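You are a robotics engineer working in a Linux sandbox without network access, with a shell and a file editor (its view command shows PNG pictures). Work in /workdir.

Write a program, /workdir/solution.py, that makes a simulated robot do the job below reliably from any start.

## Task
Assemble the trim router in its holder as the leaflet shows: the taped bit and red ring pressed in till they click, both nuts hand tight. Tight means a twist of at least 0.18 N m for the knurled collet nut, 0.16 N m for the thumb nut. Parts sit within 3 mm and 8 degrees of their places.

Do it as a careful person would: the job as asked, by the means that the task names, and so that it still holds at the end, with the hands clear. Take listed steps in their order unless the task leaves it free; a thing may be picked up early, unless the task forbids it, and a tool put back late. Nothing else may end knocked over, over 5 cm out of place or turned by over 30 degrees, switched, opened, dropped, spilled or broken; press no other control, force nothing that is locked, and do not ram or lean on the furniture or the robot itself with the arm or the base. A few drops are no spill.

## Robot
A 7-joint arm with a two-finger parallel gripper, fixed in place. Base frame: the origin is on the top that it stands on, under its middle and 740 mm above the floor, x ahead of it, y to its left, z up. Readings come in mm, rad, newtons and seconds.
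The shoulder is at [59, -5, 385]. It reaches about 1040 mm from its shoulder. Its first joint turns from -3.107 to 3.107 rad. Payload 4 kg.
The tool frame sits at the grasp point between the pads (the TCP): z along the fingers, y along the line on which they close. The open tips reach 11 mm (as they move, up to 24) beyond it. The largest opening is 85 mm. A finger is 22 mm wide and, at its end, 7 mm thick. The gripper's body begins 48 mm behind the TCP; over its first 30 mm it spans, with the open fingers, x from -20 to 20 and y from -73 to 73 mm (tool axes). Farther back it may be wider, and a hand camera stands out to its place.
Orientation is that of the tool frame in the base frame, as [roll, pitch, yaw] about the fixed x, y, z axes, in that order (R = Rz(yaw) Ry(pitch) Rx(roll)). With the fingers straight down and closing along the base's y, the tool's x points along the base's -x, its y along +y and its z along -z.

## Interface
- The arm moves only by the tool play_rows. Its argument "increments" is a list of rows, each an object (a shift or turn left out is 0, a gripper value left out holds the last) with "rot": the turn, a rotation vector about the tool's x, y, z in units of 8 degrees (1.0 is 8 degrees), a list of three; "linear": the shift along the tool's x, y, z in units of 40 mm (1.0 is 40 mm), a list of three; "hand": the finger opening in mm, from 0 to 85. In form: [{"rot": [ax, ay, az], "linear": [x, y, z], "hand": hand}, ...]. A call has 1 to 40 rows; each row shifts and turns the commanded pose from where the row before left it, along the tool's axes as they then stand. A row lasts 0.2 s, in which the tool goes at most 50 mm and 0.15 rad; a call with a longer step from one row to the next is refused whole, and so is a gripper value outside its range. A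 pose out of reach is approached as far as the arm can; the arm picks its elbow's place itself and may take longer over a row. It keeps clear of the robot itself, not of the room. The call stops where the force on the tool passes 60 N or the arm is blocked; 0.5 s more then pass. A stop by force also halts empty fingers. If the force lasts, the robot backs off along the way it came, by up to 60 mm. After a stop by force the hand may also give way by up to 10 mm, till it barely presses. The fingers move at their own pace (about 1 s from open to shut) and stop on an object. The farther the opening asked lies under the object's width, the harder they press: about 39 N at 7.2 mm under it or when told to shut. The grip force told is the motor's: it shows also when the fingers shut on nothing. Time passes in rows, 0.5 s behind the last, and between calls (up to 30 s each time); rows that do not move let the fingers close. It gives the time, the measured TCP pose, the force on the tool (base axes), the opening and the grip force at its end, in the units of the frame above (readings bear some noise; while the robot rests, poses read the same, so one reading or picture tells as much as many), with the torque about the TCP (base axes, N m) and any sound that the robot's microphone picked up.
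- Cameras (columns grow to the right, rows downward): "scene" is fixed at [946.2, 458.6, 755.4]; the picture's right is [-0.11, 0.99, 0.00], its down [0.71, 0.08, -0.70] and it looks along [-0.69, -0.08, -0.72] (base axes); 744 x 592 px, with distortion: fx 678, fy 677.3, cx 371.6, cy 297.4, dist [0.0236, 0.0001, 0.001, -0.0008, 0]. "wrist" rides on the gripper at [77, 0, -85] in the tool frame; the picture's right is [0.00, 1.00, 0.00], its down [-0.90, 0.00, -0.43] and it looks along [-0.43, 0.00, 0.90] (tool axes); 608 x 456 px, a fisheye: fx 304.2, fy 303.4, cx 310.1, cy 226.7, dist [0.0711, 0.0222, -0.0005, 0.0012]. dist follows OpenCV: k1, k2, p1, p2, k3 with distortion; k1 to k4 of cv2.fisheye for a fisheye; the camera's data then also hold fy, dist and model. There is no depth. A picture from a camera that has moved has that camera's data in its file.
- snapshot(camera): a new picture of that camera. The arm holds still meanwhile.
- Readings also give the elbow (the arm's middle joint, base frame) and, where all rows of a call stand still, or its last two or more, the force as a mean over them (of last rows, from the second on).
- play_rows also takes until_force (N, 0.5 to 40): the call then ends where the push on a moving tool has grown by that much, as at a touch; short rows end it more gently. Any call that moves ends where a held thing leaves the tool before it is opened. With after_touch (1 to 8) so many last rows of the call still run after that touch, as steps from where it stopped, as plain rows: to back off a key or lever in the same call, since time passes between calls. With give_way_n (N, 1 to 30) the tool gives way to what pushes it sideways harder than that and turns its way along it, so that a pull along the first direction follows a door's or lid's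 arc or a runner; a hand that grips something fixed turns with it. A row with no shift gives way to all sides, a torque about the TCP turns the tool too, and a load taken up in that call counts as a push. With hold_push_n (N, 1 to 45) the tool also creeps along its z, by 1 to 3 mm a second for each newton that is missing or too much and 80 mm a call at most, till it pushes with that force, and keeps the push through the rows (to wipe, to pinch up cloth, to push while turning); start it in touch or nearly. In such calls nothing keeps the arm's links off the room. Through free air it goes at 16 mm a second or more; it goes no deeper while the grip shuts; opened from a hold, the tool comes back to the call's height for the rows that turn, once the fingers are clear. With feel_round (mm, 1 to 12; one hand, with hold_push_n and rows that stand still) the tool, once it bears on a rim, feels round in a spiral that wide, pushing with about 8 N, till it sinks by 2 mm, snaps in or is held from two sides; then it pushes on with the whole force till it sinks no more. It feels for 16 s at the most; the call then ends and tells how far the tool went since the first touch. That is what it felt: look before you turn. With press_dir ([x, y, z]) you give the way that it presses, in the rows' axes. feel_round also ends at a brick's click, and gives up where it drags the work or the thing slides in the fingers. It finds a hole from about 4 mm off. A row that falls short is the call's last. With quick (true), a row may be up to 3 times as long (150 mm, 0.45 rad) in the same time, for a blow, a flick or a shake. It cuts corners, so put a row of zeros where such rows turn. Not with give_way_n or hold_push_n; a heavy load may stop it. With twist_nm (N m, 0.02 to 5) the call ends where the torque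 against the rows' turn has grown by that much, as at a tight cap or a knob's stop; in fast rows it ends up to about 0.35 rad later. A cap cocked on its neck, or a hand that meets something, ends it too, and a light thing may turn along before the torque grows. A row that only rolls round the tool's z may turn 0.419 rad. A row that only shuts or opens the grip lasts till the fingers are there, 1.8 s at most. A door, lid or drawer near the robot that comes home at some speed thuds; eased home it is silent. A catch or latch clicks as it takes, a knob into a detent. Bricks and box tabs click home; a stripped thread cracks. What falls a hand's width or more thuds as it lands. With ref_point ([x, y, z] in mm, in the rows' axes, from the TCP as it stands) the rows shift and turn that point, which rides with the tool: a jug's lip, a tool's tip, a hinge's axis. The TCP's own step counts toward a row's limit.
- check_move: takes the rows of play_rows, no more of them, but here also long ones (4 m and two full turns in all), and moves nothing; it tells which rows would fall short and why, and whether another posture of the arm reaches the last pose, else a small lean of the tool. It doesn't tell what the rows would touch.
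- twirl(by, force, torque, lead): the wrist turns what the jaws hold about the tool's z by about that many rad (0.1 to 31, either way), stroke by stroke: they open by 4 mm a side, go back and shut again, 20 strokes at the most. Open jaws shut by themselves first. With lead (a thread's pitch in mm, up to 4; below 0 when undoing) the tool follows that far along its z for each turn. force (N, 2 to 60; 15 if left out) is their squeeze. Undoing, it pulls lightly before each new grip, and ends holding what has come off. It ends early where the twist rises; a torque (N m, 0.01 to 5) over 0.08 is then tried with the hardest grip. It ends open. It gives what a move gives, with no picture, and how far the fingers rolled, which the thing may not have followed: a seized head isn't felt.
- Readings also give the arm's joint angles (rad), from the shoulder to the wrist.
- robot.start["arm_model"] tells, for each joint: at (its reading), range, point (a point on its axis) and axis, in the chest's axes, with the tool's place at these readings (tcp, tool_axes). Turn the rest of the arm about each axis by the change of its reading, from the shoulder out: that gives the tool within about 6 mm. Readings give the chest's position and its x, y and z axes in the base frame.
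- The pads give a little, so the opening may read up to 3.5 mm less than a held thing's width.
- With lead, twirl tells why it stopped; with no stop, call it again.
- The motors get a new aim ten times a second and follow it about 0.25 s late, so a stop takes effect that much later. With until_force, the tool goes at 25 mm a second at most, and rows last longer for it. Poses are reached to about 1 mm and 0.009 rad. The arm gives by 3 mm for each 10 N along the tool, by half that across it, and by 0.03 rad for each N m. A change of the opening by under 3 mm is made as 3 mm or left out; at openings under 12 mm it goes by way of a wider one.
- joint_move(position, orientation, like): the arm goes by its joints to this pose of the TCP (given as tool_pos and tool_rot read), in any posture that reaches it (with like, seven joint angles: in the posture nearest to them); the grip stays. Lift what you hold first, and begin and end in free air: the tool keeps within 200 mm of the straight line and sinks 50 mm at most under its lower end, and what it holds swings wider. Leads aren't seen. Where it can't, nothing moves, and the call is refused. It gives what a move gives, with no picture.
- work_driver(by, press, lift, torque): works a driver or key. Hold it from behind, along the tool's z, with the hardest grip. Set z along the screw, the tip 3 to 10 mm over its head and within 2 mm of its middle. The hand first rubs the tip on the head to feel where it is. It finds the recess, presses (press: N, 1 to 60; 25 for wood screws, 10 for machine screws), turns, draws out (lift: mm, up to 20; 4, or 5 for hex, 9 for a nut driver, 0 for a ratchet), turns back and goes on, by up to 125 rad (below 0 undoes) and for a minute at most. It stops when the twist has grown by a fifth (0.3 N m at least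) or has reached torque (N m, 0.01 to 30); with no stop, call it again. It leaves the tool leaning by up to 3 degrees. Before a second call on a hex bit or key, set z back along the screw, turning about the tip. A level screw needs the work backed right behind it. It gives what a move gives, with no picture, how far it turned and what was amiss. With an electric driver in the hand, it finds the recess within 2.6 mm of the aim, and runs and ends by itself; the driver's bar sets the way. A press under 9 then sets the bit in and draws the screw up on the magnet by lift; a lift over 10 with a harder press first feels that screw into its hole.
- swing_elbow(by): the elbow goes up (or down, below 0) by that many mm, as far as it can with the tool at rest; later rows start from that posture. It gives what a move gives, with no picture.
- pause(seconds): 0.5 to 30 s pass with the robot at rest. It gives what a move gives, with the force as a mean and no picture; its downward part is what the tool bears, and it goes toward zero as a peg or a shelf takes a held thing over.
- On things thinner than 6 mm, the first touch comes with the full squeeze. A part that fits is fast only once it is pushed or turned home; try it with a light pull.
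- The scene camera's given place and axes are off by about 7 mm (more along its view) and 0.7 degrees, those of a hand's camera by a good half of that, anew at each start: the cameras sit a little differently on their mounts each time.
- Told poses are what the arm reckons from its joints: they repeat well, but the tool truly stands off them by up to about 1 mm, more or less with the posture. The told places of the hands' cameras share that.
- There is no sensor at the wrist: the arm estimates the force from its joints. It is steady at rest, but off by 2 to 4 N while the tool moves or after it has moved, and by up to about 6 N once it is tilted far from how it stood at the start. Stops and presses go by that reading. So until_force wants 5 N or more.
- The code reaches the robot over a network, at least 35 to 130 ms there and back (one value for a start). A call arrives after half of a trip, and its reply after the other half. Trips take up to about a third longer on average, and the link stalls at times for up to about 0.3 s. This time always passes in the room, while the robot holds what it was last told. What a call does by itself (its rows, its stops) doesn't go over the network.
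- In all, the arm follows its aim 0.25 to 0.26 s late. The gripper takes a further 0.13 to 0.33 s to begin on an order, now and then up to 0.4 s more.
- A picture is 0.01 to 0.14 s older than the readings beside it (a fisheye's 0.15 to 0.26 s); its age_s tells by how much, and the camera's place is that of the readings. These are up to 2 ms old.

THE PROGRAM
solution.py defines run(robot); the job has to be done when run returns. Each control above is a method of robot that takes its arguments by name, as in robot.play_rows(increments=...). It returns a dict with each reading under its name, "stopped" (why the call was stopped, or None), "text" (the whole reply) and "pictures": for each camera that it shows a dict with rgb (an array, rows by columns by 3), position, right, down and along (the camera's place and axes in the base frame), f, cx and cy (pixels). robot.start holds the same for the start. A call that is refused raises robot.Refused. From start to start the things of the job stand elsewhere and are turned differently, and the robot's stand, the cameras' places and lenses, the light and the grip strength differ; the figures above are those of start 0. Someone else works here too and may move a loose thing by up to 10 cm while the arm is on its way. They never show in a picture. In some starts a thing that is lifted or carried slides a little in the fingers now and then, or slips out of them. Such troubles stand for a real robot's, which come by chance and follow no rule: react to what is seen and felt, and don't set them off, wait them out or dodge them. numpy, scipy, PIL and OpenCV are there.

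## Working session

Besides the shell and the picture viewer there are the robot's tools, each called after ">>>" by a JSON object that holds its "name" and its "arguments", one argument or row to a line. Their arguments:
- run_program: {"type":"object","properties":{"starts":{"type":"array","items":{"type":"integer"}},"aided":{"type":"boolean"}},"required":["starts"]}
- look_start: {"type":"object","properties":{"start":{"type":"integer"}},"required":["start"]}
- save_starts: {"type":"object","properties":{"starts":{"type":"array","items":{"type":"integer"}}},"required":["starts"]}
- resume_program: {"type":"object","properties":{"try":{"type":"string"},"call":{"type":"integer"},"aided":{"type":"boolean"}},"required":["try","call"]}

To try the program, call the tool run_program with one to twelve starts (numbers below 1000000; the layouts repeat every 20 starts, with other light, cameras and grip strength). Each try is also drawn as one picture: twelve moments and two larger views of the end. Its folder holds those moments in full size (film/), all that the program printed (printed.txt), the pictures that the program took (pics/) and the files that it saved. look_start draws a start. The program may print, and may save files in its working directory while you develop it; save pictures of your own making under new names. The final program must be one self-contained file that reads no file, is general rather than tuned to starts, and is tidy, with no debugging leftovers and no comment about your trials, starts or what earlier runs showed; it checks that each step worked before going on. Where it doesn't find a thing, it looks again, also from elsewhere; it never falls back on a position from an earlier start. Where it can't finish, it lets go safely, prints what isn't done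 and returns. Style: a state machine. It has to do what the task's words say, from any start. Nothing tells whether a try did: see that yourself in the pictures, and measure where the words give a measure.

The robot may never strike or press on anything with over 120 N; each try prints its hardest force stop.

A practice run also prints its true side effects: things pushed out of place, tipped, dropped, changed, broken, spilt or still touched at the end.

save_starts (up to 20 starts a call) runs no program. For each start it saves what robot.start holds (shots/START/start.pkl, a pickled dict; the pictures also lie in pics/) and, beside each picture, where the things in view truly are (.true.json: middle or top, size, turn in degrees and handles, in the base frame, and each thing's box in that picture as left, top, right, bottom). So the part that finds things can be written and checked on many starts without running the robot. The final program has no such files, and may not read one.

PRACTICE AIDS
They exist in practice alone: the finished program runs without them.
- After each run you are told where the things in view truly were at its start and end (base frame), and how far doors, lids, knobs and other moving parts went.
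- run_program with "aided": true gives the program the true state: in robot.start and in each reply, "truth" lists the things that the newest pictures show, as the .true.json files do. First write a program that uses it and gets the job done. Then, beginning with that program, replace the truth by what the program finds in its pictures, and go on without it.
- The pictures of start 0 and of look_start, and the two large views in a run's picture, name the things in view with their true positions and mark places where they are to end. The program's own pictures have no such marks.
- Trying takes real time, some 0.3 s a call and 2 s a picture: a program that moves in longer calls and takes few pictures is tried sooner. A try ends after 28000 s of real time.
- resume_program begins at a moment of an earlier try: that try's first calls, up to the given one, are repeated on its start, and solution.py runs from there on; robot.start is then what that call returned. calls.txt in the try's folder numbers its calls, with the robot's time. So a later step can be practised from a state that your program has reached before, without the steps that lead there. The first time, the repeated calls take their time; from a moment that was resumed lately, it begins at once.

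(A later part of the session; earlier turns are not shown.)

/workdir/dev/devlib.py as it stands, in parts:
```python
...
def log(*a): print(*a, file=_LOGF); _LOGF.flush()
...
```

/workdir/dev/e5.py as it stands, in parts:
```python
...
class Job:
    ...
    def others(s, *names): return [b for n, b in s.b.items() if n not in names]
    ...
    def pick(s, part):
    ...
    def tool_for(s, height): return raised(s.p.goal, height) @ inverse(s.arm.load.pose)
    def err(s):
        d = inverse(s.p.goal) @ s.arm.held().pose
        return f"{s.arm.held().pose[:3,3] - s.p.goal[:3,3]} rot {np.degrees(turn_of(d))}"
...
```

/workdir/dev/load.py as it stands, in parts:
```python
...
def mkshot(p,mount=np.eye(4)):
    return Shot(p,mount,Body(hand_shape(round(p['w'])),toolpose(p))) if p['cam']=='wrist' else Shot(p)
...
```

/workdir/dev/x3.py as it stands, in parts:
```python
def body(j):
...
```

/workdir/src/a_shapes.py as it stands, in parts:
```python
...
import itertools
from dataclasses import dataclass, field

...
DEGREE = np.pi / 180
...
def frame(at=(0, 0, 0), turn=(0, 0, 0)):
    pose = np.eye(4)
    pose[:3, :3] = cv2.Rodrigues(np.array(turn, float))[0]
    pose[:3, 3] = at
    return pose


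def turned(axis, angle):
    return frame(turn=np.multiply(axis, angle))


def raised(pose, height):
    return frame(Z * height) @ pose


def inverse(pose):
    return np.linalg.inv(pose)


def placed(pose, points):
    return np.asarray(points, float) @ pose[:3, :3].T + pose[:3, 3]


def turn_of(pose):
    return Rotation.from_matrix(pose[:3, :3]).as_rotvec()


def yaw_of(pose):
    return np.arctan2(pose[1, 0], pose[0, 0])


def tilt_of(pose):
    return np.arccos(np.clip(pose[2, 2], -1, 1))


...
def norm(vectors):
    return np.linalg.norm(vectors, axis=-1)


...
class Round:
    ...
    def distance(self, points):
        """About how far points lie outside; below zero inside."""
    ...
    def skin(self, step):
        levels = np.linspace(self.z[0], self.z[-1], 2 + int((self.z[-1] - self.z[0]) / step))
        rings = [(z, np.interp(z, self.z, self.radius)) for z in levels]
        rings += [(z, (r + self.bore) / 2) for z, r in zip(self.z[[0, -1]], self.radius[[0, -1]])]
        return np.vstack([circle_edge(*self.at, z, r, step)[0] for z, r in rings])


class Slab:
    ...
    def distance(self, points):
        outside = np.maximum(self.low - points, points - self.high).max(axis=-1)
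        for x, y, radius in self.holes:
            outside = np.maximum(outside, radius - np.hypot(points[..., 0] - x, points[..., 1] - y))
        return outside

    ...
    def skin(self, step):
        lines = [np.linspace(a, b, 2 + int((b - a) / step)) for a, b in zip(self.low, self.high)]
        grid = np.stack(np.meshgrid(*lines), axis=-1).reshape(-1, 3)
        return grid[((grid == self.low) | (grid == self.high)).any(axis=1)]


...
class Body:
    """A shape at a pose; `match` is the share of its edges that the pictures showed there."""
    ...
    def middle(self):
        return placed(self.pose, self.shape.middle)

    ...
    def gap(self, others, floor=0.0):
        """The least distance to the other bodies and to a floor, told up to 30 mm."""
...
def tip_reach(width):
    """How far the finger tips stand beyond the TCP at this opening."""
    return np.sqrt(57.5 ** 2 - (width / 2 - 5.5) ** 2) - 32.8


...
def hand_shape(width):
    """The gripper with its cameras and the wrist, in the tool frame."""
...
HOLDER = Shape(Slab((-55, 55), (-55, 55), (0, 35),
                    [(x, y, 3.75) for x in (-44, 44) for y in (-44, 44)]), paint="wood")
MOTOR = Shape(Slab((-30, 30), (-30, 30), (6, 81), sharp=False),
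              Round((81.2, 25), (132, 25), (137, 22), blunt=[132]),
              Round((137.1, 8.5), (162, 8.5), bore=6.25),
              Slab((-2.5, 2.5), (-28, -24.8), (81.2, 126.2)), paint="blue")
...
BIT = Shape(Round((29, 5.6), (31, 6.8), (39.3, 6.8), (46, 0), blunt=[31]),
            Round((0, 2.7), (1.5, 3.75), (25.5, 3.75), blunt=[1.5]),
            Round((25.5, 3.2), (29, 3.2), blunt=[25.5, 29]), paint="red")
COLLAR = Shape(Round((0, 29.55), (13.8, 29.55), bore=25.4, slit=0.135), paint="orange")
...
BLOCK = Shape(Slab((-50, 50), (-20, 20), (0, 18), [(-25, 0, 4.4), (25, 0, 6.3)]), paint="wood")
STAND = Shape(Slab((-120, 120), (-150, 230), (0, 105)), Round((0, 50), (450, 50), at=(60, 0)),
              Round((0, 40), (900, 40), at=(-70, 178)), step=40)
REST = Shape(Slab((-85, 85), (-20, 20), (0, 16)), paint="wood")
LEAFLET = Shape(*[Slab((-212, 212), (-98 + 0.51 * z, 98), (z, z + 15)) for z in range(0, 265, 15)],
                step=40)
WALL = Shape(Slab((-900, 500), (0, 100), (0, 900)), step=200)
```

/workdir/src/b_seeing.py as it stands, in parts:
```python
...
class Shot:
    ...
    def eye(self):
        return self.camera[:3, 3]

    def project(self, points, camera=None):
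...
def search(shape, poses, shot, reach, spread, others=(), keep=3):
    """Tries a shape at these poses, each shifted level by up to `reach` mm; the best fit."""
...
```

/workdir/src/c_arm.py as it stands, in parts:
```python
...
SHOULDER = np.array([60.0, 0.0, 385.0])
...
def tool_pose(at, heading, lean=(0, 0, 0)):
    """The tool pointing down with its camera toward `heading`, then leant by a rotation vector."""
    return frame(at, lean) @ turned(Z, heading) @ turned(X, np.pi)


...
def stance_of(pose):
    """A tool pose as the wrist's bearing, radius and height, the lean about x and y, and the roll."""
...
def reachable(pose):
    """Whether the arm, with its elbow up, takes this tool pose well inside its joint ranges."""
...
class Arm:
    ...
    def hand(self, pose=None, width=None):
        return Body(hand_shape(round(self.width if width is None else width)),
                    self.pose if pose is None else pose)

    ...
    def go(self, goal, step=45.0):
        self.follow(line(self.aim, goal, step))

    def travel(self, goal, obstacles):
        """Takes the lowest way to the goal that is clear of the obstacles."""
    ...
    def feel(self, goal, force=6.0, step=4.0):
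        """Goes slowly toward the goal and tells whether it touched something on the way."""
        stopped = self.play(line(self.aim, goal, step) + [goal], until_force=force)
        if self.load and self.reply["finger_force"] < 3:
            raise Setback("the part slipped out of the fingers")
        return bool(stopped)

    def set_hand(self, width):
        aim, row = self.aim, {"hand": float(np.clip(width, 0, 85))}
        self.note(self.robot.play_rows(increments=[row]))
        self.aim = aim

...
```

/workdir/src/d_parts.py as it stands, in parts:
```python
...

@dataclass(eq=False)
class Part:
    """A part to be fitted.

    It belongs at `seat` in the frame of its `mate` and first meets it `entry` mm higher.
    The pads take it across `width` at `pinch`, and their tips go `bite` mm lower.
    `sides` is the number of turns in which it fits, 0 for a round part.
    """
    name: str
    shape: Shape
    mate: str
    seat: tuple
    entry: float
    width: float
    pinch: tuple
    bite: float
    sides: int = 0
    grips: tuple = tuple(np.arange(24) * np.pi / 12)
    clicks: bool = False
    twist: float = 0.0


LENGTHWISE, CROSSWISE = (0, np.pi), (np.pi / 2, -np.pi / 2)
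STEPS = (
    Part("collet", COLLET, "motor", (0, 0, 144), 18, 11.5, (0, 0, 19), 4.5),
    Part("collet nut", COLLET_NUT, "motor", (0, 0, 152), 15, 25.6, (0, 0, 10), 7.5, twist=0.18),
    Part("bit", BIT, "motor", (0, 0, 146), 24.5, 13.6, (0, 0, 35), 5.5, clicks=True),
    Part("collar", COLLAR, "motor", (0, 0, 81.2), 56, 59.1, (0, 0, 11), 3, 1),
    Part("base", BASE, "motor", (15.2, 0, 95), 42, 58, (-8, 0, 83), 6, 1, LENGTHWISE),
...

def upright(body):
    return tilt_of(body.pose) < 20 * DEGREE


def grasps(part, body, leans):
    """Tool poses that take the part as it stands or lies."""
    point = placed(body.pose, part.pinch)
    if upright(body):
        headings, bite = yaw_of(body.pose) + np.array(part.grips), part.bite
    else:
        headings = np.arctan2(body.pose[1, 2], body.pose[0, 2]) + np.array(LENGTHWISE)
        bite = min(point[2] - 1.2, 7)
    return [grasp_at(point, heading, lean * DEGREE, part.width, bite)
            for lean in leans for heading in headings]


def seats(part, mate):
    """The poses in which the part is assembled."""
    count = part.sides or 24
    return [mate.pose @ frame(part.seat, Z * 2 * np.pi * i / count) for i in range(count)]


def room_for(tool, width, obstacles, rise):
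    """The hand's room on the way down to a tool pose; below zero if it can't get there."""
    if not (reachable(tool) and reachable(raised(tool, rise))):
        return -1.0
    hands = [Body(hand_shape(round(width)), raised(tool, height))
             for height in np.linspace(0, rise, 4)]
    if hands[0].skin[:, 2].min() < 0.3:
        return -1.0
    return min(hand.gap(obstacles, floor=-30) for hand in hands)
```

```bash
cd /workdir && for f in mk.sh devlib.py e5.py x1.py x3.py lg.sh load.py; do echo "#### $f"; cat dev/$f; done
```

```text
#### mk.sh
#!/bin/bash
# mk.sh files... [CK=run:n]
cd /workdir/dev; cat ../src/[a-y]_*.py devlib.py "$@" > ../solution.py
if [ -n "$CK" ]; then echo "null=None; true=True; false=False; CKN=${CK#*:}; CK=$(cat ../runs/${CK%:*}/ck_${CK#*:}.json)" >> ../solution.py; fi
python -m py_compile ../solution.py
#### devlib.py


# ---- development only
import pickle as _pickle, time as _time
np.set_printoptions(precision=2, suppress=True, linewidth=220)
LOG = {'shots': [], 'truth': {}, 'tag': ''}
def show(p): return f"{p[:3,3]} yaw {np.degrees(yaw_of(p)):.2f} tilt {np.degrees(tilt_of(p)):.2f}"
_LOGF = open('log.txt', 'w')
def log(*a): print(*a, file=_LOGF); _LOGF.flush()
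class Spy:
    """logs every call"""
    def __init__(s, robot):
        s._r = robot; s.start = robot.start; s.Refused = robot.Refused; s.n = 0; s.last = robot.start
        s._truth(robot.start)
        for c, p in (robot.start.get('pictures') or {}).items(): s._keep(c, p, robot.start)
    def _truth(s, o):
        for t in o.get('truth') or []: LOG['truth'][t['name']] = t
    def _keep(s, cam, p, o):
        LOG['shots'].append(dict(p, cam=cam, n=s.n, tag=LOG['tag'], tool_pos=s.last['tool_pos'], tool_rot=s.last['tool_rot'], w=s.last['gripper_width'], truth=o.get('truth')))
    def __getattr__(s, name):
        def call(**kw):
            o = getattr(s._r, name)(**kw); s.n += 1; s._truth(o)
            if name == 'snapshot':
                s._keep(kw['camera'], o['pictures'][kw['camera']], o)
                log(f"  #{s.n} snap {len(LOG['shots'])-1} {LOG['tag']}"); return o
            if name == 'check_move':
                log(f"  #{s.n} check {o['text']}"); return o
            s.last = o
            k = {a: b for a, b in kw.items() if a != 'increments'}
            if 'increments' in kw:
                k['n'] = len(kw['increments'])
                if 'hand' in kw['increments'][0]: k['hand'] = round(kw['increments'][0]['hand'], 1)
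            known = ('text','pictures','truth','time','tool_pos','tool_rot','ft_force','moment','gripper_width','finger_force','joint angles','stopped','elbow','chest position','chest axes','mean force',"joints allow a turn about the tool's z of")
            extra = {a: b for a, b in o.items() if a not in known and not a.startswith('stopped in row')}
            q = o['joint angles']
            log(f"  #{s.n} {name[:5]} {k} t={o['time']:.0f} p={o['tool_pos']} F={o['ft_force']} M={o['moment']} w={o['gripper_width']}/{o['finger_force']} q3567={q[2]:.1f},{q[4]:.1f},{q[5]:.1f},{q[6]:.1f} {(o['stopped'] or '')[:110]} {extra or ''}")
            return o
        return call
def save_shots():
    out = []
    for p in LOG['shots']:
        p = dict(p); p['rgb'] = cv2.imencode('.png', p['rgb'])[1]; out.append(p)
    _pickle.dump(out, open('shots.pkl', 'wb'))
#### e5.py
NAMES = {'collet': 'brass collet', 'collet nut': 'knurled collet nut', 'bit': 'taped groove bit', 'collar': 'depth collar', 'base': 'trimmer base', 'sole plate': 'sole plate', 'ring': 'insert ring', 'fence': 'edge fence', 'thumb nut': 'thumb nut', 'motor': 'trimmer motor', 'block': 'shank block', 'rest': 'ribbed rest', 'leaflet': 'leaflet'}
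def tr(name):
    t = LOG['truth'].get(NAMES[name]); return t and f"T[{t['centre']} yaw {t['yaw']} tilt {t['tilt']} z {t['foot_top_z']}]"
def truth_body(name, shape):
    t = LOG['truth'][NAMES[name]]; z = 16 if name in ('sole plate', 'ring') else 0
    return Body(shape, frame((*t['centre'][:2], z), Z * np.radians(t['yaw'])))
def lying(shape, at, heading):
    """bit"""
    return frame((at[0], at[1], 6.1), Z * heading) @ turned(Y, 84.3 * DEGREE) @ frame(-Z * 23)

class Job:
    def __init__(s, robot):
        s.robot = robot; s.arm = Arm(robot); s.b = {'stand': Body(STAND, np.eye(4))}
    def others(s, *names): return [b for n, b in s.b.items() if n not in names]
    def survey(s):
        arm = s.arm
        pose = truth_body('motor', MOTOR).pose; c = pose[:3, 3]; az = bearing(c)
        s.b['motor'] = Body(MOTOR, pose); s.b['holder'] = Body(HOLDER, pose)
        side = np.sign(arm.joints[6]); shots = []
        LOG['tag'] = 'ring'
        for roll in side * np.radians([140, 85, 30, -30, -85, -140]):
            h = az + roll
            at = c + 110 * np.array([np.cos(h), np.sin(h), 0]) + 300 * Z
            arm.travel(tool_pose(at, bearing(at) + roll), s.others()); shots.append(arm.shot())
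        LOG['tag'] = 'close'
        for roll, off, z in ((-100, -76, 215), (-30, 25, 205), (40, -76, 215), (110, 25, 205)):
            h = az + side * np.radians(roll)
            arm.travel(tool_pose(c + off * np.array([np.cos(h), np.sin(h), 0]) + z * Z, h), s.others()); shots.append(arm.shot())
        arm.mount = calibrate(shots, s.b['holder'], s.b['motor'])
        log('mount', arm.mount[:3, 3], np.degrees(turn_of(arm.mount)), show(s.b['motor'].pose))
        for n, sh in [('block', BLOCK), ('rest', REST), ('leaflet', LEAFLET)] + [(p.name, p.shape) for p in STEPS]:
            s.b[n] = truth_body(n, sh)
        s.b['wall'] = Body(WALL, pose @ frame(Y * 360))
        at = s.b['bit'].pose[:3, 3]
        s.b['bit'] = max((search(BIT, [lying(BIT, at, a) for a in np.arange(24) * np.pi / 12], sh, 4, (3, 3, 0, 0, 0, .3)) for sh in shots), key=lambda b: b.match)
        log('bit', show(s.b['bit'].pose), s.b['bit'].match)
    def view(s, point, distance, offset, skip=(), facing=None):
        arm = s.arm; now = stance_of(arm.pose)[5]; best = []
        for lean in (0, 15, -15, 30, 42):
            for roll in np.radians(np.arange(-150, 151, 15)):
                az = bearing(point)
                pose = tool_pose(point, az + roll, np.array([np.sin(az), -np.cos(az), 0]) * lean * DEGREE) @ frame((offset, 0, -distance))
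                if reachable(pose):
                    cost = abs(lean) / 8 + (abs(roll - now) + 0.3 * abs(roll) if facing is None else 2 * abs(wrapped(az + roll - facing)))
                    best.append((cost, pose))
        best.sort(key=lambda e: e[0])
        for _, pose in best:
            eye = placed(pose, (76, 0, -85)); ray = point + np.linspace(0.1, 1, 40)[:, None] * (eye - point)
            if arm.gap(pose, s.others()) > 14 and all(b.distance(ray).min() > 4 for b in s.others(*skip)):
                arm.travel(pose, s.others()); return arm.shot()
        raise Setback('no view')
    def spread(s, part, body):
        return (4, 4, 0.5, 0, 0, 0.1 if part.sides or not upright(body) else 0)
    def plan(s, part):
        body = s.b[part.name]; out = []; opening = min(85, part.width + 14)
        leans = (0,) if upright(body) else (45, -38)
        for tool in grasps(part, body, leans):
            room = room_for(tool, opening, s.others(part.name, 'rest'), 60)
            if room < 2: continue
            grasp = inverse(body.pose) @ tool
            if part.name == 'bit' and grasp[2, 2] > 0: continue
            for goal in seats(part, s.b[part.mate]):
                end = goal @ grasp
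                if reachable(end) and reachable(raised(end, part.entry + 40)):
                    a, b = stance_of(tool)[5], stance_of(end)[5]
                    cost = 0.5 * abs(a) + abs(b) + 0.3 * abs(a - b) - min(room, 15) / 4 + (0 if upright(body) else abs(stance_of(end)[1] - 480) / 100)
                    if part.name == 'collar': cost += 3 * abs(grasp[0, 0])
                    out.append((cost, Plan(grasp, opening, goal)))
        out.sort(key=lambda e: e[0])
        for _, p in out:
            if room_for(raised(p.goal, 3) @ p.grasp, opening, [s.b[n] for n in ('leaflet', 'wall', 'stand', 'holder')], 60) > 10: return p
        raise Setback('no plan')
    def pick(s, part):
        arm = s.arm; n = part.name; body = s.b[n]; LOG['tag'] = n + ' find'
        arm.set_hand(85)
        first = s.view(placed(body.pose, part.pinch), 85 if n != 'base' else 100, -65, [n])
        body = s.b[n] = search(part.shape, [body.pose], first, 8, s.spread(part, body), s.others(n))
        log(n, 'view1', show(body.pose), body.match, tr(n))
        p = s.p = s.plan(part)
        rise = body.skin[:, 2].max() + 14 - Body(hand_shape(round(p.opening)), body.pose @ p.grasp).skin[:, 2].min()
        arm.travel(raised(body.pose @ p.grasp, rise + 8), s.others())
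        LOG['tag'] = n + ' hover'; second = arm.shot()
        one = fit(body, [second], s.spread(part, body), s.others(n)); log(n, 'view2', show(one.pose), one.match)
        body = s.b[n] = fit(body, [first, second], s.spread(part, body), s.others(n)); log(n, 'both', show(body.pose), body.match)
        tool = body.pose @ p.grasp
        arm.set_hand(p.opening)
        arm.go(raised(tool, rise - 9))
        if arm.feel(raised(tool, 3)) or arm.feel(tool): log('TOUCHED')
        log('at grasp err', (inverse(tool) @ arm.pose)[:3, 3], np.degrees(turn_of(inverse(tool) @ arm.pose)))
        arm.set_hand(max(part.width - 9, 0))
        local = inverse(arm.pose) @ body.pose
        local[1, 3] -= placed(local, part.pinch)[1]
        arm.load = Body(part.shape, local); del s.b[n]
        arm.go(raised(arm.pose, 35), 20)
        LOG['tag'] = n + ' lifted'; s.inhand(part)
    def inhand(s, part):
        arm = s.arm; shot = arm.shot(); held = arm.held()
        f = fit(held, [shot], (1.5, 0.5, 0.4, 0.01, 0.03, 0.03), [], arm.pose)
        d = inverse(arm.pose) @ f.pose @ inverse(held.pose) @ arm.pose
        log(part.name, 'inhand shift', placed(inverse(arm.pose), f.middle) - arm.load.middle, np.degrees(turn_of(d)), round(f.match, 2), 'pred', held.middle, tr(part.name))
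        LOG['shots'][-1]['load'] = arm.load.pose.copy()
        return shot, f
    def tool_for(s, height): return raised(s.p.goal, height) @ inverse(s.arm.load.pose)
    def err(s):
        d = inverse(s.p.goal) @ s.arm.held().pose
        return f"{s.arm.held().pose[:3,3] - s.p.goal[:3,3]} rot {np.degrees(turn_of(d))}"
    def carry(s, part):
        arm = s.arm; n = part.name
        top = max(b.skin[:, 2].max() for k, b in s.b.items() if k == 'motor' or k in s.done)
        arm.travel(s.tool_for(max(top - s.p.goal[2, 3] + 20, 0)), s.others())
        arm.go(s.tool_for(part.entry + 7))
        LOG['tag'] = n + ' over'; shot, f = s.inhand(part)
        mate = s.b[part.mate]; m = fit(mate, [shot], (1, 1, 0, 0, 0, 0.01), s.others(part.mate) + [arm.held()])
        log('mate shift', m.middle - mate.middle, np.degrees(wrapped(yaw_of(m.pose) - yaw_of(mate.pose))), m.match)
    def seat(s, part, lowest=-2):
        arm = s.arm
        arm.go(s.tool_for(part.entry + 4.5)); log(s.err())
        arm.go(s.tool_for(part.entry + 2)); log(s.err())
        arm.feel(s.tool_for(lowest), step=2); log('after feel', s.err())
    def release(s, part):
        arm = s.arm
        s.b[part.name] = Body(part.shape, s.p.goal); arm.load = None; s.done.append(part.name)
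        arm.set_hand(s.p.opening)
    def inspect(s, part):
        arm = s.arm; n = part.name; LOG['tag'] = n + ' inspect'
        top = max(b.skin[:, 2].max() for k, b in s.b.items() if k == 'motor' or k in s.done)
        arm.go(raised(arm.pose, max(0, top + 45 - arm.pose[2, 3]))); arm.set_hand(85)
        point = np.r_[s.b['motor'].pose[:2, 3], top]; skip = s.done + ['motor']
        shots = [s.view(point, 40, 35, skip, yaw_of(s.b['motor'].pose) - np.pi / 2), s.view(point, 50, -50, skip)]
        for k in ('motor', n):
            old = s.b[k]; sp = (1, 1, 0, 0, 0, 0.03) if k == 'motor' else (1, 1, 5, .02, .02, 0.03 if part.sides else 0)
            s.b[k] = fit(old, shots, sp, s.others(k))
            log('inspect', k, 'shift', s.b[k].pose[:3, 3] - old.pose[:3, 3], show(s.b[k].pose), round(s.b[k].match, 2), tr(k))
    def state(s):
        return {'mount': s.arm.mount.tolist(), 'done': list(s.done), 'b': {k: b.pose.tolist() for k, b in s.b.items()}, 'load': s.arm.load and s.arm.load.pose.tolist(), 'p': getattr(s, 'p', None) and [s.p.grasp.tolist(), s.p.opening, s.p.goal.tolist()]}
    def check(s, tag):
        import json; json.dump(s.state(), open(f'ck_{s.robot.n}.json', 'w')); log('CHECKPOINT', tag, s.robot.n)
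    def restore(s, d):
        shapes = dict([('block', BLOCK), ('rest', REST), ('leaflet', LEAFLET), ('wall', WALL), ('stand', STAND), ('motor', MOTOR), ('holder', HOLDER)] + [(p.name, p.shape) for p in STEPS])
        s.arm.mount = np.array(d['mount']); s.done = d['done']; s.b = {k: Body(shapes[k], np.array(p)) for k, p in d['b'].items()}
        if d['load']: s.arm.load = Body(STEPS[len(s.done)].shape, np.array(d['load']))
        if d['p']: s.p = Plan(np.array(d['p'][0]), d['p'][1], np.array(d['p'][2]))
def main(robot, body):
    import traceback
    j = Job(Spy(robot)); j.done = []
    try:
        if 'CK' in globals(): j.restore(CK); j.robot.n = CKN
        body(j)
    except Exception: log(traceback.format_exc()); print(traceback.format_exc()[-600:])
    finally: save_shots()
#### x1.py
def body(j):
    pass
    p = STEPS[0]; j.pick(p); j.carry(p); j.check('over'); j.seat(p, 2); j.release(p); j.inspect(p); j.check('collet')
    p = STEPS[1]; j.pick(p); j.carry(p); j.check('over'); j.seat(p); j.check('nut on')
    for i in range(3):
        o = j.robot.twirl(by=12, force=15, torque=0.28, lead=1.5); j.arm.note(o); log(o['text'])
        j.arm.shot(); log(tr(p.name))
        if o['stopped']: break
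    j.release(p); j.inspect(p); j.check('nut')
def run(robot): main(robot, body)
#### x3.py
def body(j):
    a=j.arm; r=j.robot
    p = STEPS[2]; j.pick(p); j.carry(p); j.check('over'); j.seat(p, 5); j.check('in'); a.shot(); log(tr('bit'))
    j.release(p); a.shot(); log(tr('bit')); j.inspect(p); j.check('bit in')
    m=j.b['motor'].pose
    t=tool_pose((*m[:2,3],250),bearing(m[:3,3]))
    a.travel(t,j.others()); a.set_hand(0); 
    top=j.b['bit'].pose[2,3]+46
    a.go(raised(t,top+24.3+4-250)); a.feel(raised(t,top+24.3-15-250),step=1.5); j.check('touch')
    for i in range(14):
        o=r.play_rows(increments=[{'linear':[0,0,1.5/40]},{}]); a.note(o)
        if a.force[2]>45: break
    a.shot(); log(tr('bit')); a.go(t); a.set_hand(85); a.shot(); log(tr('bit'))
def run(robot): main(robot, body)
#### lg.sh
#!/bin/bash
cd /workdir; d=${1:+$(ls -d runs/$1*/ | head -1)}; d=${d:-$(ls -d runs/*/ | tail -1)}
sed "s/stopped in row \([0-9]*\): the force on the tool changed.*/TOUCH\1/; s/play_ //; s/'//g; s/until_force/uf/; s/, /,/g" ${d}log.txt | cut -c1-${W:-230}
#### load.py
import sys,pickle,time,json,glob,os
for f in sorted(glob.glob('/workdir/src/[a-y]_*.py')): exec(compile(open(f).read(),f,'exec'))
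from PIL import Image, ImageDraw
np.set_printoptions(precision=2,suppress=True,linewidth=200)
def sheet(ims,cols,name,labels=None):
    w,h=ims[0].size; rows=(len(ims)+cols-1)//cols
    S=Image.new('RGB',(w*cols,h*rows))
    for i,im in enumerate(ims):
        S.paste(im,((i%cols)*w,(i//cols)*h))
        if labels: ImageDraw.Draw(S).text(((i%cols)*w+3,(i//cols)*h+3),str(labels[i]),fill=(255,255,0))
    S.save('/workdir/pics/'+name)
def overlay(shot,bodies,others=(),size=400,half=None,centre=None,dots=True):
    c=bodies[0].middle if centre is None else centre; half=half or bodies[0].shape.radius*1.3
    uv=shot.project(c); h=half/shot.pixel_size(c)
    rgb=(255*(shot.picture['rgb']/255.)**.8).astype(np.uint8)
    im=Image.fromarray(rgb).transform((size,size),Image.EXTENT,(uv[0]-h+.5,uv[1]-h+.5,uv[0]+h+.5,uv[1]+h+.5),Image.BICUBIC); d=ImageDraw.Draw(im)
    for b in bodies if dots else []:
        o=Outline(shot,b,[x for x in list(bodies)+list(others) if x is not b]); o.snap(1.5)
        for u,a in zip((o.trace()[0]-uv+h)*size/(2*h),o.agreement()): d.rectangle([u[0]-.6,u[1]-.6,u[0]+.6,u[1]+.6],fill=(0,255,0) if a>.4 else (255,0,255))
    return im
def show(p): return f"{p[:3,3]} yaw {np.degrees(yaw_of(p)):.2f} tilt {np.degrees(tilt_of(p)):.2f}"
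def shots_of(run):
    S=pickle.load(open(glob.glob(f'/workdir/runs/{run}*/shots.pkl')[0],'rb'))
    for p in S: p['rgb']=cv2.imdecode(p['rgb'],1)
    return S
def toolpose(p): return frame(p['tool_pos'],Rotation.from_euler('xyz',p['tool_rot']).as_rotvec())
def mkshot(p,mount=np.eye(4)):
    return Shot(p,mount,Body(hand_shape(round(p['w'])),toolpose(p))) if p['cam']=='wrist' else Shot(p)
def ck(run,n):
    d=json.load(open(glob.glob(f'/workdir/runs/{run}*/ck_{n}.json')[0]))
    shapes = dict([('block', BLOCK), ('rest', REST), ('leaflet', LEAFLET), ('wall', WALL), ('stand', STAND), ('motor', MOTOR), ('holder', HOLDER)] + [(p.name, p.shape) for p in STEPS])
    return np.array(d['mount']),{k:Body(shapes[k],np.array(p)) for k,p in d['b'].items()}
```

View /workdir/start0/pics/000_scene.png

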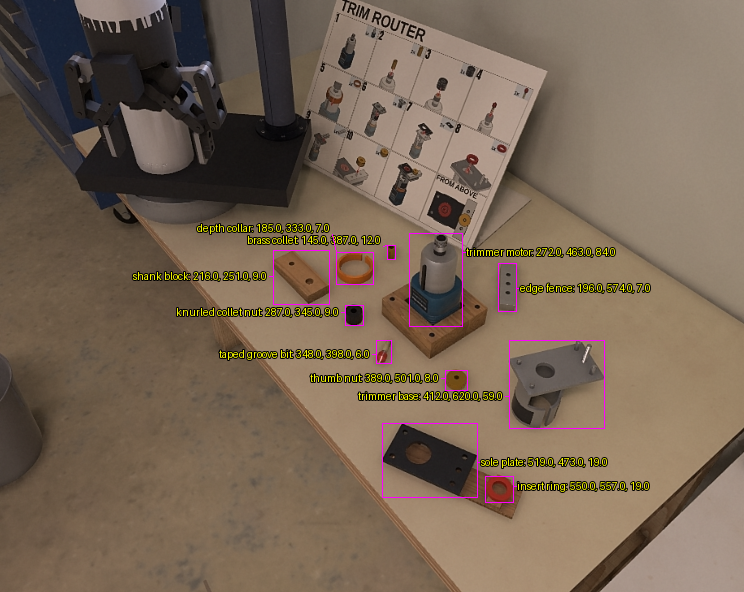

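View /workdir/pics/leaf0.png

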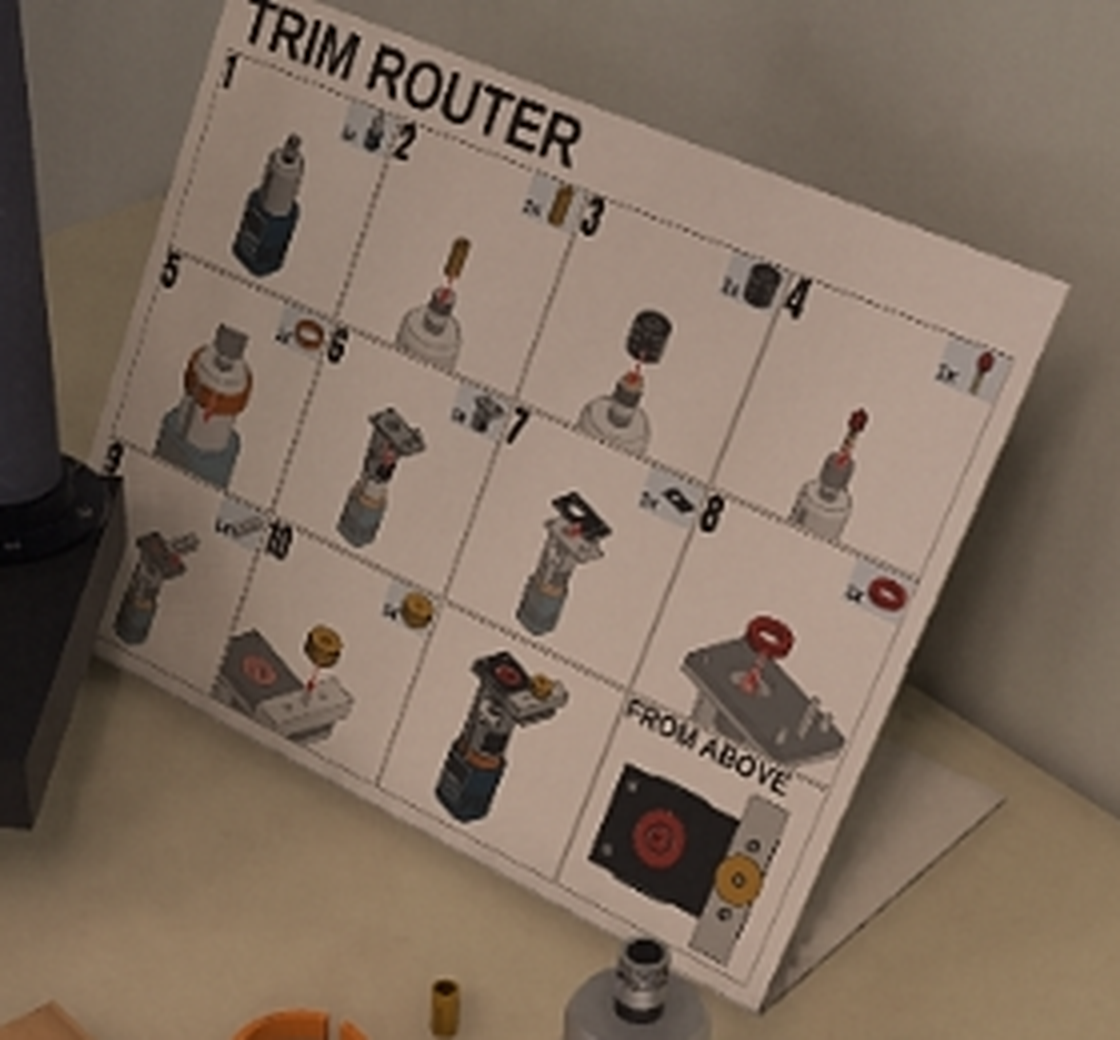

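```bash
cd /workdir && cat dev/e4.py dev/prep.py dev/q6.py; ls runs; python - <<'E'
import json,glob
f=sorted(glob.glob('/workdir/shots/0/pics/*scene*.true.json'))[0]
for t in json.load(open(f)): print(t)
E
```

```text
def run(robot):
    robot = Spy(robot); arm = Arm(robot)
    try:
        best = None
        for c in ('scene', 'wrist'):
            sh = Shot(robot.start['pictures'][c]); 
            r, g, b = np.moveaxis(sh.rgb / np.median(sh.rgb, axis=(0, 1)), 2, 0)
            mask = ((b - r) / (b + r + .1) > 0.3).astype(np.uint8)
            mask = cv2.morphologyEx(mask, cv2.MORPH_CLOSE, np.ones((5, 5), np.uint8))
            n, lab, st, cen = cv2.connectedComponentsWithStats(mask)
            for i in range(1, n):
                p = sh.point_at(cen[i], 65); area = st[i, 4] * sh.pixel_size(p) ** 2
                if not 150 < area < 9000 or norm(p[:2]) > 900: continue
                h = search(HOLDER, [frame((*p[:2], 0), Z * a) for a in np.arange(9) * np.pi / 18], sh, 35, (30, 30, 0, 0, 0, .2), [Body(MOTOR, frame((*p[:2], 0)))])
                m = search(MOTOR, [h.pose], sh, 8, (10, 10, 0, 0, 0, 0))
                log(c, area, show(h.pose), h.match, m.match)
                if best is None or h.match + m.match > best[0]: best = (h.match + m.match, h)
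        if best is None or best[0] < 1.0:
            print('NO MOTOR'); return
        pose = best[1].pose; c = pose[:3, 3]; az = bearing(c)
        obstacles = [Body(STAND, np.eye(4)), Body(MOTOR, pose), Body(HOLDER, pose)]
        side = np.sign(arm.joints[6])
        LOG['tag'] = 'ring'
        for roll in side * np.radians([140, 85, 30, -30, -85, -140]):
            h = az + roll
            at = c + 110 * np.array([np.cos(h), np.sin(h), 0]) + 300 * Z
            g = tool_pose(at, bearing(at) + roll)
            arm.travel(g, obstacles); arm.shot()
        LOG['tag'] = 'close'
        for roll, off, z in ((-100, -76, 215), (-30, 25, 205), (40, -76, 215), (110, 25, 205)):
            h = az + side * np.radians(roll)
            g = tool_pose(c + off * np.array([np.cos(h), np.sin(h), 0]) + z * Z, h)
            arm.travel(g, obstacles); arm.shot()
    finally:
        save_shots()
exec(open('load.py').read())
RIB=Shape(MOTOR.solids[3])
NAMES = {'collet': 'brass collet', 'collet nut': 'knurled collet nut', 'bit': 'taped groove bit', 'collar': 'depth collar', 'base': 'trimmer base', 'sole plate': 'sole plate', 'ring': 'insert ring', 'fence': 'edge fence', 'thumb nut': 'thumb nut', 'motor': 'trimmer motor', 'block': 'shank block', 'rest': 'ribbed rest', 'leaflet': 'leaflet'}
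D={}
for d in sorted(glob.glob('/workdir/runs/006_*')+glob.glob('/workdir/runs/012_*')+glob.glob('/workdir/runs/007_*')):
    S=pickle.load(open(d+'/shots.pkl','rb'))[:12]
    for p in S: p['rgb']=cv2.imdecode(p['rgb'],1)
    T={t['name']:t for p in S for t in p['truth']}; T={k:T.get(v) for k,v in NAMES.items()}
    m=T['motor']; p=frame((*m['centre'][:2],0),Z*np.radians(m['yaw']))
    sh=[mkshot(x) for x in S[2:]]; h,mo=Body(HOLDER,p),Body(MOTOR,p)
    mount=calibrate(sh,h,mo); s=int(d.split('start')[1])
    print(s,mount[:3,3],np.degrees(turn_of(mount)),h.pose[:2,3]-p[:2,3],round(np.degrees(wrapped(yaw_of(mo.pose)-yaw_of(p))),2),round(h.match,2),round(mo.match,2))
    D[s]=dict(S=S,T=T,mount=mount,holder=h.pose,motor=mo.pose)
pickle.dump(D,open('D.pkl','wb'))
exec(open('load.py').read())
D=pickle.load(open('D.pkl','rb'))
xs=np.arange(-560,460,3.); ys=np.arange(450,-300,-3.)
G=np.stack([*np.meshgrid(xs,ys),np.zeros((len(ys),len(xs)))],-1)
ims=[]
for s in (0,1,4,7,8,12,14,16,18,5,9,10):
    d=D[s]; W=placed(d['holder'],G); num=0;den=0
    for p in d['S'][2:]:
        sh=mkshot(p,d['mount']); med=np.median(sh.rgb[sh.hand_outline<.5],axis=0)
        c=np.log((cv2.GaussianBlur(sh.rgb,(0,0),1.2)+8)/(med+8)); rg,gb=c[...,0]-c[...,1],c[...,1]-c[...,2]
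        uv=sh.project(W); ok=sh.inside(uv)&(sample(sh.hand_outline,uv)<.5)
        v=sample(np.dstack([rg,gb,c.mean(2)]).astype(np.float32),uv)
        num=num+v*ok[...,None]; den=den+ok[...,None]
    v=num/np.maximum(den,1)
    ims.append(Image.fromarray(np.clip(np.dstack([128+v[...,0]*1500,128+v[...,2]*200,128-v[...,1]*1500]),0,255).astype(np.uint8)))
sheet(ims,4,'tmp.png')
002_start18
003_start2
004_start8
005_start8
006_start0
006_start1
006_start13
006_start4
007_start8
008_start8
009_start8
010_start8
011_start8
012_start10
012_start11
012_start12
012_start14
012_start16
012_start18
012_start2
012_start3
012_start5
012_start6
012_start7
012_start9
time_s
things
```

```bash
cd /workdir && python - <<'E'
import json,glob,numpy as np
f=sorted(glob.glob('/workdir/shots/0/pics/*scene*.true.json'))[0]
print(json.load(open(f))['things'][0])
for s in range(20):
    T={}
    for f in glob.glob(f'/workdir/shots/{s}/pics/*.true.json'):
        for t in json.load(open(f))['things']: T[t['name']]=t
    out=[]
    for n,k in (('edge fence',90),('trimmer base',0),('sole plate',0),('insert ring',None),('thumb nut',None),('depth collar',None),('knurled collet nut',None),('taped groove bit',None),('brass collet',None)):
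        t=T.get(n)
        if not t: out.append('   -   '); continue
        c=np.array(t['centre'][:2])-[60,0]; r=np.hypot(*c); b=np.degrees(np.arctan2(c[1],c[0]))
        out.append(f"{r:4.0f}"+(f"/{abs((t['yaw']+k-b+90)%180-90):2.0f}" if k is not None else ''))
    print(s,*out)
E
```

```text
{'name': 'brass collet', 'centre': [145.0, 387.0, 12.0], 'size': [11.0, 12.0, 23.0], 'yaw': -104.0, 'tilt': 0, 'foot_top_z': [0.0, 23.0], 'box': [387, 245, 395, 259]}
0  590/79  713/53  659/24  742  599  356  413  491  396
1  568/20  723/14  499/25  581  723  218  278  404  452
2  552/ 6  724/24  572/11  660  461  369  432  373  501
3  801/31  517/74  731/25  813  698  402  543  600  324
4  735/33  623/30  523/ 1  612  703  271  369  408  606
5  667/ 4  690/ 5  639/14  726  364  392  381  371  619
6  833/49  620/83  695/ 2  785  633  472  375  323  582
7  713/47  302/85  705/16  792  781  498  600  438  640
8  662/36  535/63  591/ 7  680  550  391  266  480  248
9  792/66  574/83  566/ 1  656  598  510  350  362  235
10  708/33  584/53  561/ 8  650  364  289  579  324  318
11  819/60  688/31  721/10  809  582  390  566  636  358
12  703/17  670/57  673/21  759  581  467  735  363  609
13  786/ 9  697/13  724/19  809  449  357  556  548  586
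14  860/12  657/61  667/26  749  641  328  466  499  662
15  771/15  629/62  675/29  755  316  376  392  526  409
16  687/73  510/79  571/16  658  358  420  196  244  480
17  691/ 4  535/ 4  649/25  732  443  309  527  495  291
18  839/10  676/71  676/ 0  765  549  407  362  587  618
19  562/59  566/75  618/21  703  358  310  207  422  276
```

```bash
cd /workdir && python - <<'E'
s=open('src/d_parts.py').read()
i=s.index('@dataclass\nclass Plan:')
s=s[:i]+'''def upright(body):
    return tilt_of(body.pose) < 20 * DEGREE


def seats(part, mate):
    """The poses in which the part is assembled."""
    count = part.sides or 24
    return [mate.pose @ frame(part.seat, Z * 2 * np.pi * i / count) for i in range(count)]


# --------------------------------------------------------------------- planning

# Ways to take a part: the tool's lean and its skew to the part, in degrees, and its shift aside.
STRAIGHT = [(0, 0, 0)]
SLANTED = [(45, 0, 0), (-38, 0, 0)]
AWKWARD = sorted(itertools.product((0, 10, -10, 20, -20, 32, -32, 45, -38), (0, 15, -15, 30, -30),
                                   (0, 6, -6)),
                 key=lambda way: abs(way[0]) + 1.5 * abs(way[1]) + 2 * abs(way[2]))


@dataclass
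class Plan:
    """How a part is to be moved: to its seat if `final`, else to a better place on the table.

    `approach` and `grasp` are the tool in the part's frame before and after the fingers shut.
    """
    approach: np.ndarray
    grasp: np.ndarray
    opening: float
    room: float
    goal: np.ndarray = None
    final: bool = False


def grasp_at(point, heading, lean, aside, width, bite):
    """The tool leant about its closing axis, with its lowest corner `bite` mm under the point."""
    aside = np.clip(aside + np.sign(lean) * max(0, 11 - 0.7 * bite / max(abs(np.sin(lean)), 0.01)),
                    -7, 7)
    beyond = (bite - 11 * abs(np.sin(lean)) + aside * np.sin(lean)) / np.cos(lean)
    return tool_pose(point, heading) @ turned(Y, lean) @ frame((aside, 0, beyond - tip_reach(width)))


def room_for(tool, width, obstacles, rise=60):
    """The hand's room on the way down to a tool pose; below zero if it can't get there."""
    if not (reachable(tool) and reachable(raised(tool, rise))):
        return -1.0
    hands = [Body(hand_shape(round(width)), raised(tool, height))
             for height in np.linspace(0, rise, 4)]
    if hands[0].skin[:, 2].min() < 0.3:
        return -1.0
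    return min(hand.gap(obstacles, floor=-30) for hand in hands)


def pick_ups(part, body, obstacles, ways):
    """Plans, still without a goal, that get the fingers round the part as it stands or lies."""
    point = placed(body.pose, part.pinch)
    if upright(body):
        headings, bite = yaw_of(body.pose) + np.array(part.grips), part.bite
    else:
        headings = np.arctan2(body.pose[1, 2], body.pose[0, 2]) + np.array(LENGTHWISE)
        bite = min(point[2] - 1.2, 7)
    for lean, skew, aside in ways:
        if skew and len(headings) > 2:
            continue
        depth = max(bite, min(part.pinch[2] - 1.2, 4)) if lean else bite
        plans = []
        for heading in headings:
            grasp, tool = (grasp_at(point, heading + turn * DEGREE, lean * DEGREE, aside,
                                    part.width, depth) for turn in (0, skew))
            span = part.width / np.cos(skew * DEGREE) + 30 * np.tan(abs(skew) * DEGREE)
            for opening in (span + 14, span + 7) if span < 78 else ():
                room = room_for(tool, min(opening, 85), obstacles)
                if room > 1.5:
                    plans.append(Plan(inverse(body.pose) @ tool, inverse(body.pose) @ grasp,
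                                      min(opening, 85), room))
                    break
        yield from sorted(plans, key=lambda plan: -min(plan.room, 12))


def plan_seating(part, body, mate, obstacles):
    """The best plan that takes the part straight to its seat, or None."""
    if not (upright(body) or part.lies):
        return None
    options = []
    for plan in pick_ups(part, body, obstacles, STRAIGHT if upright(body) else SLANTED):
        first = stance_of(body.pose @ plan.approach)
        for goal in seats(part, mate) if plan.grasp[2, 2] < 0 else ():
            tool = goal @ plan.grasp
            if reachable(tool) and reachable(raised(tool, part.entry + 40)):
                last = stance_of(tool)
                cost = (0.5 * abs(first[5]) + abs(last[5]) + 0.3 * abs(first[5] - last[5])
                        + abs(last[1] - 480) / 100 - min(plan.room, 15) / 4
                        + 3 * abs(plan.grasp[0, 0]) * (part.shape is COLLAR))
                options.append((cost, replace(plan, goal=goal, final=True)))
    axis = mate.pose[:2, 3]
    around = [other for other in obstacles if norm(other.pose[:2, 3] - axis) > 60]
    for _, plan in sorted(options, key=lambda option: option[0]):
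        if room_for(plan.goal @ plan.grasp, plan.opening, around, part.entry + 40) > 10:
            return plan
    return None


def righted(part, body, plan):
    """The part, set on the table at the origin, after a quarter turn toward upright if need be."""
    pose = body.pose
    if not (upright(body) or part.lies):
        hinge = (pose @ plan.grasp)[:3, 1]
        pose = min((turned(hinge, angle) @ pose for angle in (np.pi / 2, -np.pi / 2)),
                   key=lambda flipped: tilt_of(flipped) + (flipped @ plan.grasp)[2, 2] / 2)
    lifted = Body(part.shape, pose)
    return frame(-np.r_[lifted.middle[:2], lifted.skin[:, 2].min()]) @ pose


def plan_regrip(part, body, mate, obstacles, spots):
    """A plan that sets the part down at one of these spots so that it can be seated from there."""
    spots = sorted(spots, key=lambda spot: norm(spot - body.middle)
                   + 2 * abs(norm((spot - SHOULDER)[:2]) - 500))
    for plan in itertools.islice(pick_ups(part, body, obstacles, AWKWARD), 12):
        level = righted(part, body, plan)
        free = (spot for spot in spots
                if min(other.distance(spot + 5 * Z) for other in obstacles) > part.shape.radius + 22)
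        for spot in itertools.islice(free, 0, 40, 2):
            goals = [frame(spot, Z * yaw) @ level for yaw in np.arange(12) * np.pi / 6]
            for goal in sorted(goals, key=lambda goal: abs(stance_of(goal @ plan.grasp)[5])):
                there = Body(part.shape, goal)
                if room_for(goal @ plan.grasp, plan.opening, obstacles) < 10:
                    continue
                if upright(there) or part.lies:
                    onward = plan_seating(part, there, mate, obstacles)
                    if onward is None or onward.room < 10:
                        continue
                return replace(plan, goal=goal)
    return None
'''
s=s.replace('''    clicks: bool = False
''','''    lies: bool = False
    clicks: bool = False
''').replace('5.5, clicks=True),\n    Part("collar"','5.5, lies=True, clicks=True),\n    Part("collar"')
open('src/d_parts.py','w').write(s)
s=open('src/a_shapes.py').read().replace('import dataclass, field','import dataclass, field, replace'); open('src/a_shapes.py','w').write(s)
E
cat > dev/p1.py <<'E'
exec(open('load.py').read())
NAMES = {'collet': 'brass collet', 'collet nut': 'knurled collet nut', 'bit': 'taped groove bit', 'collar': 'depth collar', 'base': 'trimmer base', 'sole plate': 'sole plate', 'ring': 'insert ring', 'fence': 'edge fence', 'thumb nut': 'thumb nut', 'motor': 'trimmer motor', 'block': 'shank block', 'rest': 'ribbed rest', 'leaflet': 'leaflet'}
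def lying(at, heading): return frame((at[0], at[1], 6.1), Z * heading) @ turned(Y, 84.3 * DEGREE) @ frame(-Z * 23)
D=pickle.load(open('D.pkl','rb'))
P={p.name:p for p in STEPS}
for s,d in sorted(D.items()):
    T=d['T']; b={'stand':Body(STAND,np.eye(4)),'motor':Body(MOTOR,d['motor']),'holder':Body(HOLDER,d['holder']),'wall':Body(WALL,d['holder']@frame(Y*360))}
    for n,sh in [('block', BLOCK), ('rest', REST), ('leaflet', LEAFLET)] + [(p.name, p.shape) for p in STEPS]:
        t=T[n]
        if t: b[n]=Body(sh,frame((*t['centre'][:2],16 if n in('sole plate','ring') else 0),Z*np.radians(t['yaw'])))
    shots=[mkshot(p,d['mount']) for p in d['S'][2:]]; at=b['bit'].pose[:3,3]
    sh=min(shots,key=lambda x:norm(x.project(at)-x.centre))
    b['bit']=search(BIT,[lying(at,a) for a in np.arange(24)*np.pi/12],sh,4,(3,3,0,0,0,.3))
    pts=np.vstack([x.skin[:,:2] for n,x in b.items() if n not in('stand','wall','leaflet')]).astype(np.float32); hull=cv2.convexHull(pts)
    spots=[np.array([x,y,0.]) for x in range(-900,900,25) for y in range(-900,900,25) if cv2.pointPolygonTest(hull,(x,y),True)>20]
    out=[];t0=time.time()
    for p in STEPS:
        ob=[x for n,x in b.items() if n!=p.name and not(n=='rest' and p.name in('ring','sole plate'))]
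        pl=plan_seating(p,b[p.name],b[p.mate],ob)
        if pl: out.append(f"{pl.room:.0f}")
        else:
            pl=plan_regrip(p,b[p.name],b[p.mate],ob,spots)
            if pl:
                tool=b[p.name].pose@pl.approach
                out.append(f"[{p.name} l{180-np.degrees(tilt_of(tool)):.0f} s{np.degrees(norm(turn_of(inverse(pl.approach)@pl.grasp))):.0f} r{pl.room:.0f} d{norm(pl.goal[:2,3]-b[p.name].pose[:2,3]):.0f}]")
            else: out.append(f'[{p.name} NONE]')
        b[p.name]=Body(p.shape,seats(p,b[p.mate])[0])
    print(s,*out,f"{time.time()-t0:.0f}s")
E
cd dev && python p1.py
```

```text
0 15 21 24 23 30 30 [ring l10 s0 r30 d236] 12 [thumb nut l10 s0 r7 d127] 8s
1 4 16 [bit NONE] [collar l10 s0 r29 d131] [base l10 s0 r30 d223] 30 30 20 [thumb nut l10 s0 r30 d146] 9s
2 [collet l10 s0 r2 d23] 30 6 14 [base l10 s0 r30 d102] 20 30 24 13 5s
3 18 19 [bit l20 s15 r5 d230] 21 30 [sole plate l10 s0 r30 d226] [ring l20 s0 r30 d308] [fence l20 s0 r30 d360] 18 7s
4 19 21 5 19 30 28 30 [fence l10 s0 r30 d134] 30 2s
5 7 13 [bit l0 s0 r9 d141] 30 [base l0 s0 r30 d275] 30 [ring l10 s0 r30 d220] 30 21 3s
6 [collet l10 s0 r3 d84] 22 3 30 30 30 [ring l20 s0 r30 d268] [fence l45 s0 r21 d328] 15 5s
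7 30 30 22 14 30 30 [ring l20 s0 r30 d307] 30 [thumb nut l20 s0 r30 d288] 3s
8 16 15 [bit l0 s0 r14 d46] 30 30 30 30 30 30 3s
9 [collet l20 s0 r2 d239] 16 [bit l0 s0 r11 d115] 15 30 30 30 [fence l32 s15 r30 d302] 30 4s
10 [collet l10 s0 r3 d184] 26 16 19 30 2 20 30 21 5s
11 19 20 [bit l0 s0 r2 d154] 11 30 30 [ring l20 s0 r30 d304] [fence l32 s15 r30 d410] 30 3s
12 [collet l38 s0 r2 d197] [collet nut l10 s0 r8 d230] [bit l0 s0 r13 d97] 15 15 30 [ring l10 s0 r30 d244] 21 21 17s
13 13 30 [bit l0 s0 r19 d50] 24 [base l0 s0 r30 d307] [sole plate l10 s0 r30 d217] [ring l20 s0 r30 d312] [fence l20 s0 r30 d306] 3 3s
14 28 20 [bit l0 s0 r19 d16] 22 30 19 [ring l10 s0 r30 d244] [fence l32 s0 r30 d384] [thumb nut l10 s0 r9 d100] 9s
16 17 [collet nut l10 s0 r27 d299] [bit l10 s0 r15 d251] 29 30 30 30 30 30 3s
18 18 12 [bit l0 s0 r2 d131] 23 30 30 [ring l10 s0 r30 d292] [fence l32 s0 r30 d198] 21 4s
```

```bash
cd /workdir/dev && python - <<'E'
s=open('e5.py').read()
i=s.index('    def plan(s, part):'); j=s.index('    def pick(s, part):')
s=s[:i]+'''    def plan(s, part):
        body = s.b[part.name]
        ob = [x for n, x in s.b.items() if n != part.name and not (n == 'rest' and body.pose[2, 3] > 10)]
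        p = plan_seating(part, body, s.b[part.mate], ob)
        if p: return p
        hull = cv2.convexHull(np.vstack([x.skin[:, :2] for n, x in s.b.items() if n not in ('stand', 'wall', 'leaflet')]).astype(np.float32))
        spots = [np.array([x, y, 0.]) for x in range(-900, 900, 25) for y in range(-900, 900, 25) if cv2.pointPolygonTest(hull, (x, y), True) > 20]
        return plan_regrip(part, body, s.b[part.mate], ob, spots)
    def fetch(s, part):
        arm = s.arm
        s.pick(part)
        while not s.p.final:
            arm.travel(s.tool_for(30), s.others()); arm.go(s.tool_for(5)); arm.feel(s.tool_for(-3), step=2); log('staged', s.err())
            s.b[part.name] = Body(part.shape, s.p.goal); arm.load = None; arm.set_hand(s.p.opening); arm.go(raised(arm.pose, 50))
            s.pick(part)
'''+s[j:]
s=s.replace("body.pose @ p.grasp","body.pose @ p.approach").replace("local = inverse(arm.pose) @ body.pose\n","local = inverse(arm.pose) @ tool @ inverse(p.grasp)\n")
s=s.replace("s.p = Plan(np.array(d['p'][0]), d['p'][1], np.array(d['p'][2]))","s.p = Plan(np.array(d['p'][0]), np.array(d['p'][0]), d['p'][1], 10, np.array(d['p'][2]), True)")
open('e5.py','w').write(s)
s=open('x3.py').read().replace('j.pick(p)','j.fetch(p)'); open('x3.py','w').write(s)
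E
CK=008_start8:75 ./mk.sh e5.py x3.py
```

```text
(no output)
```

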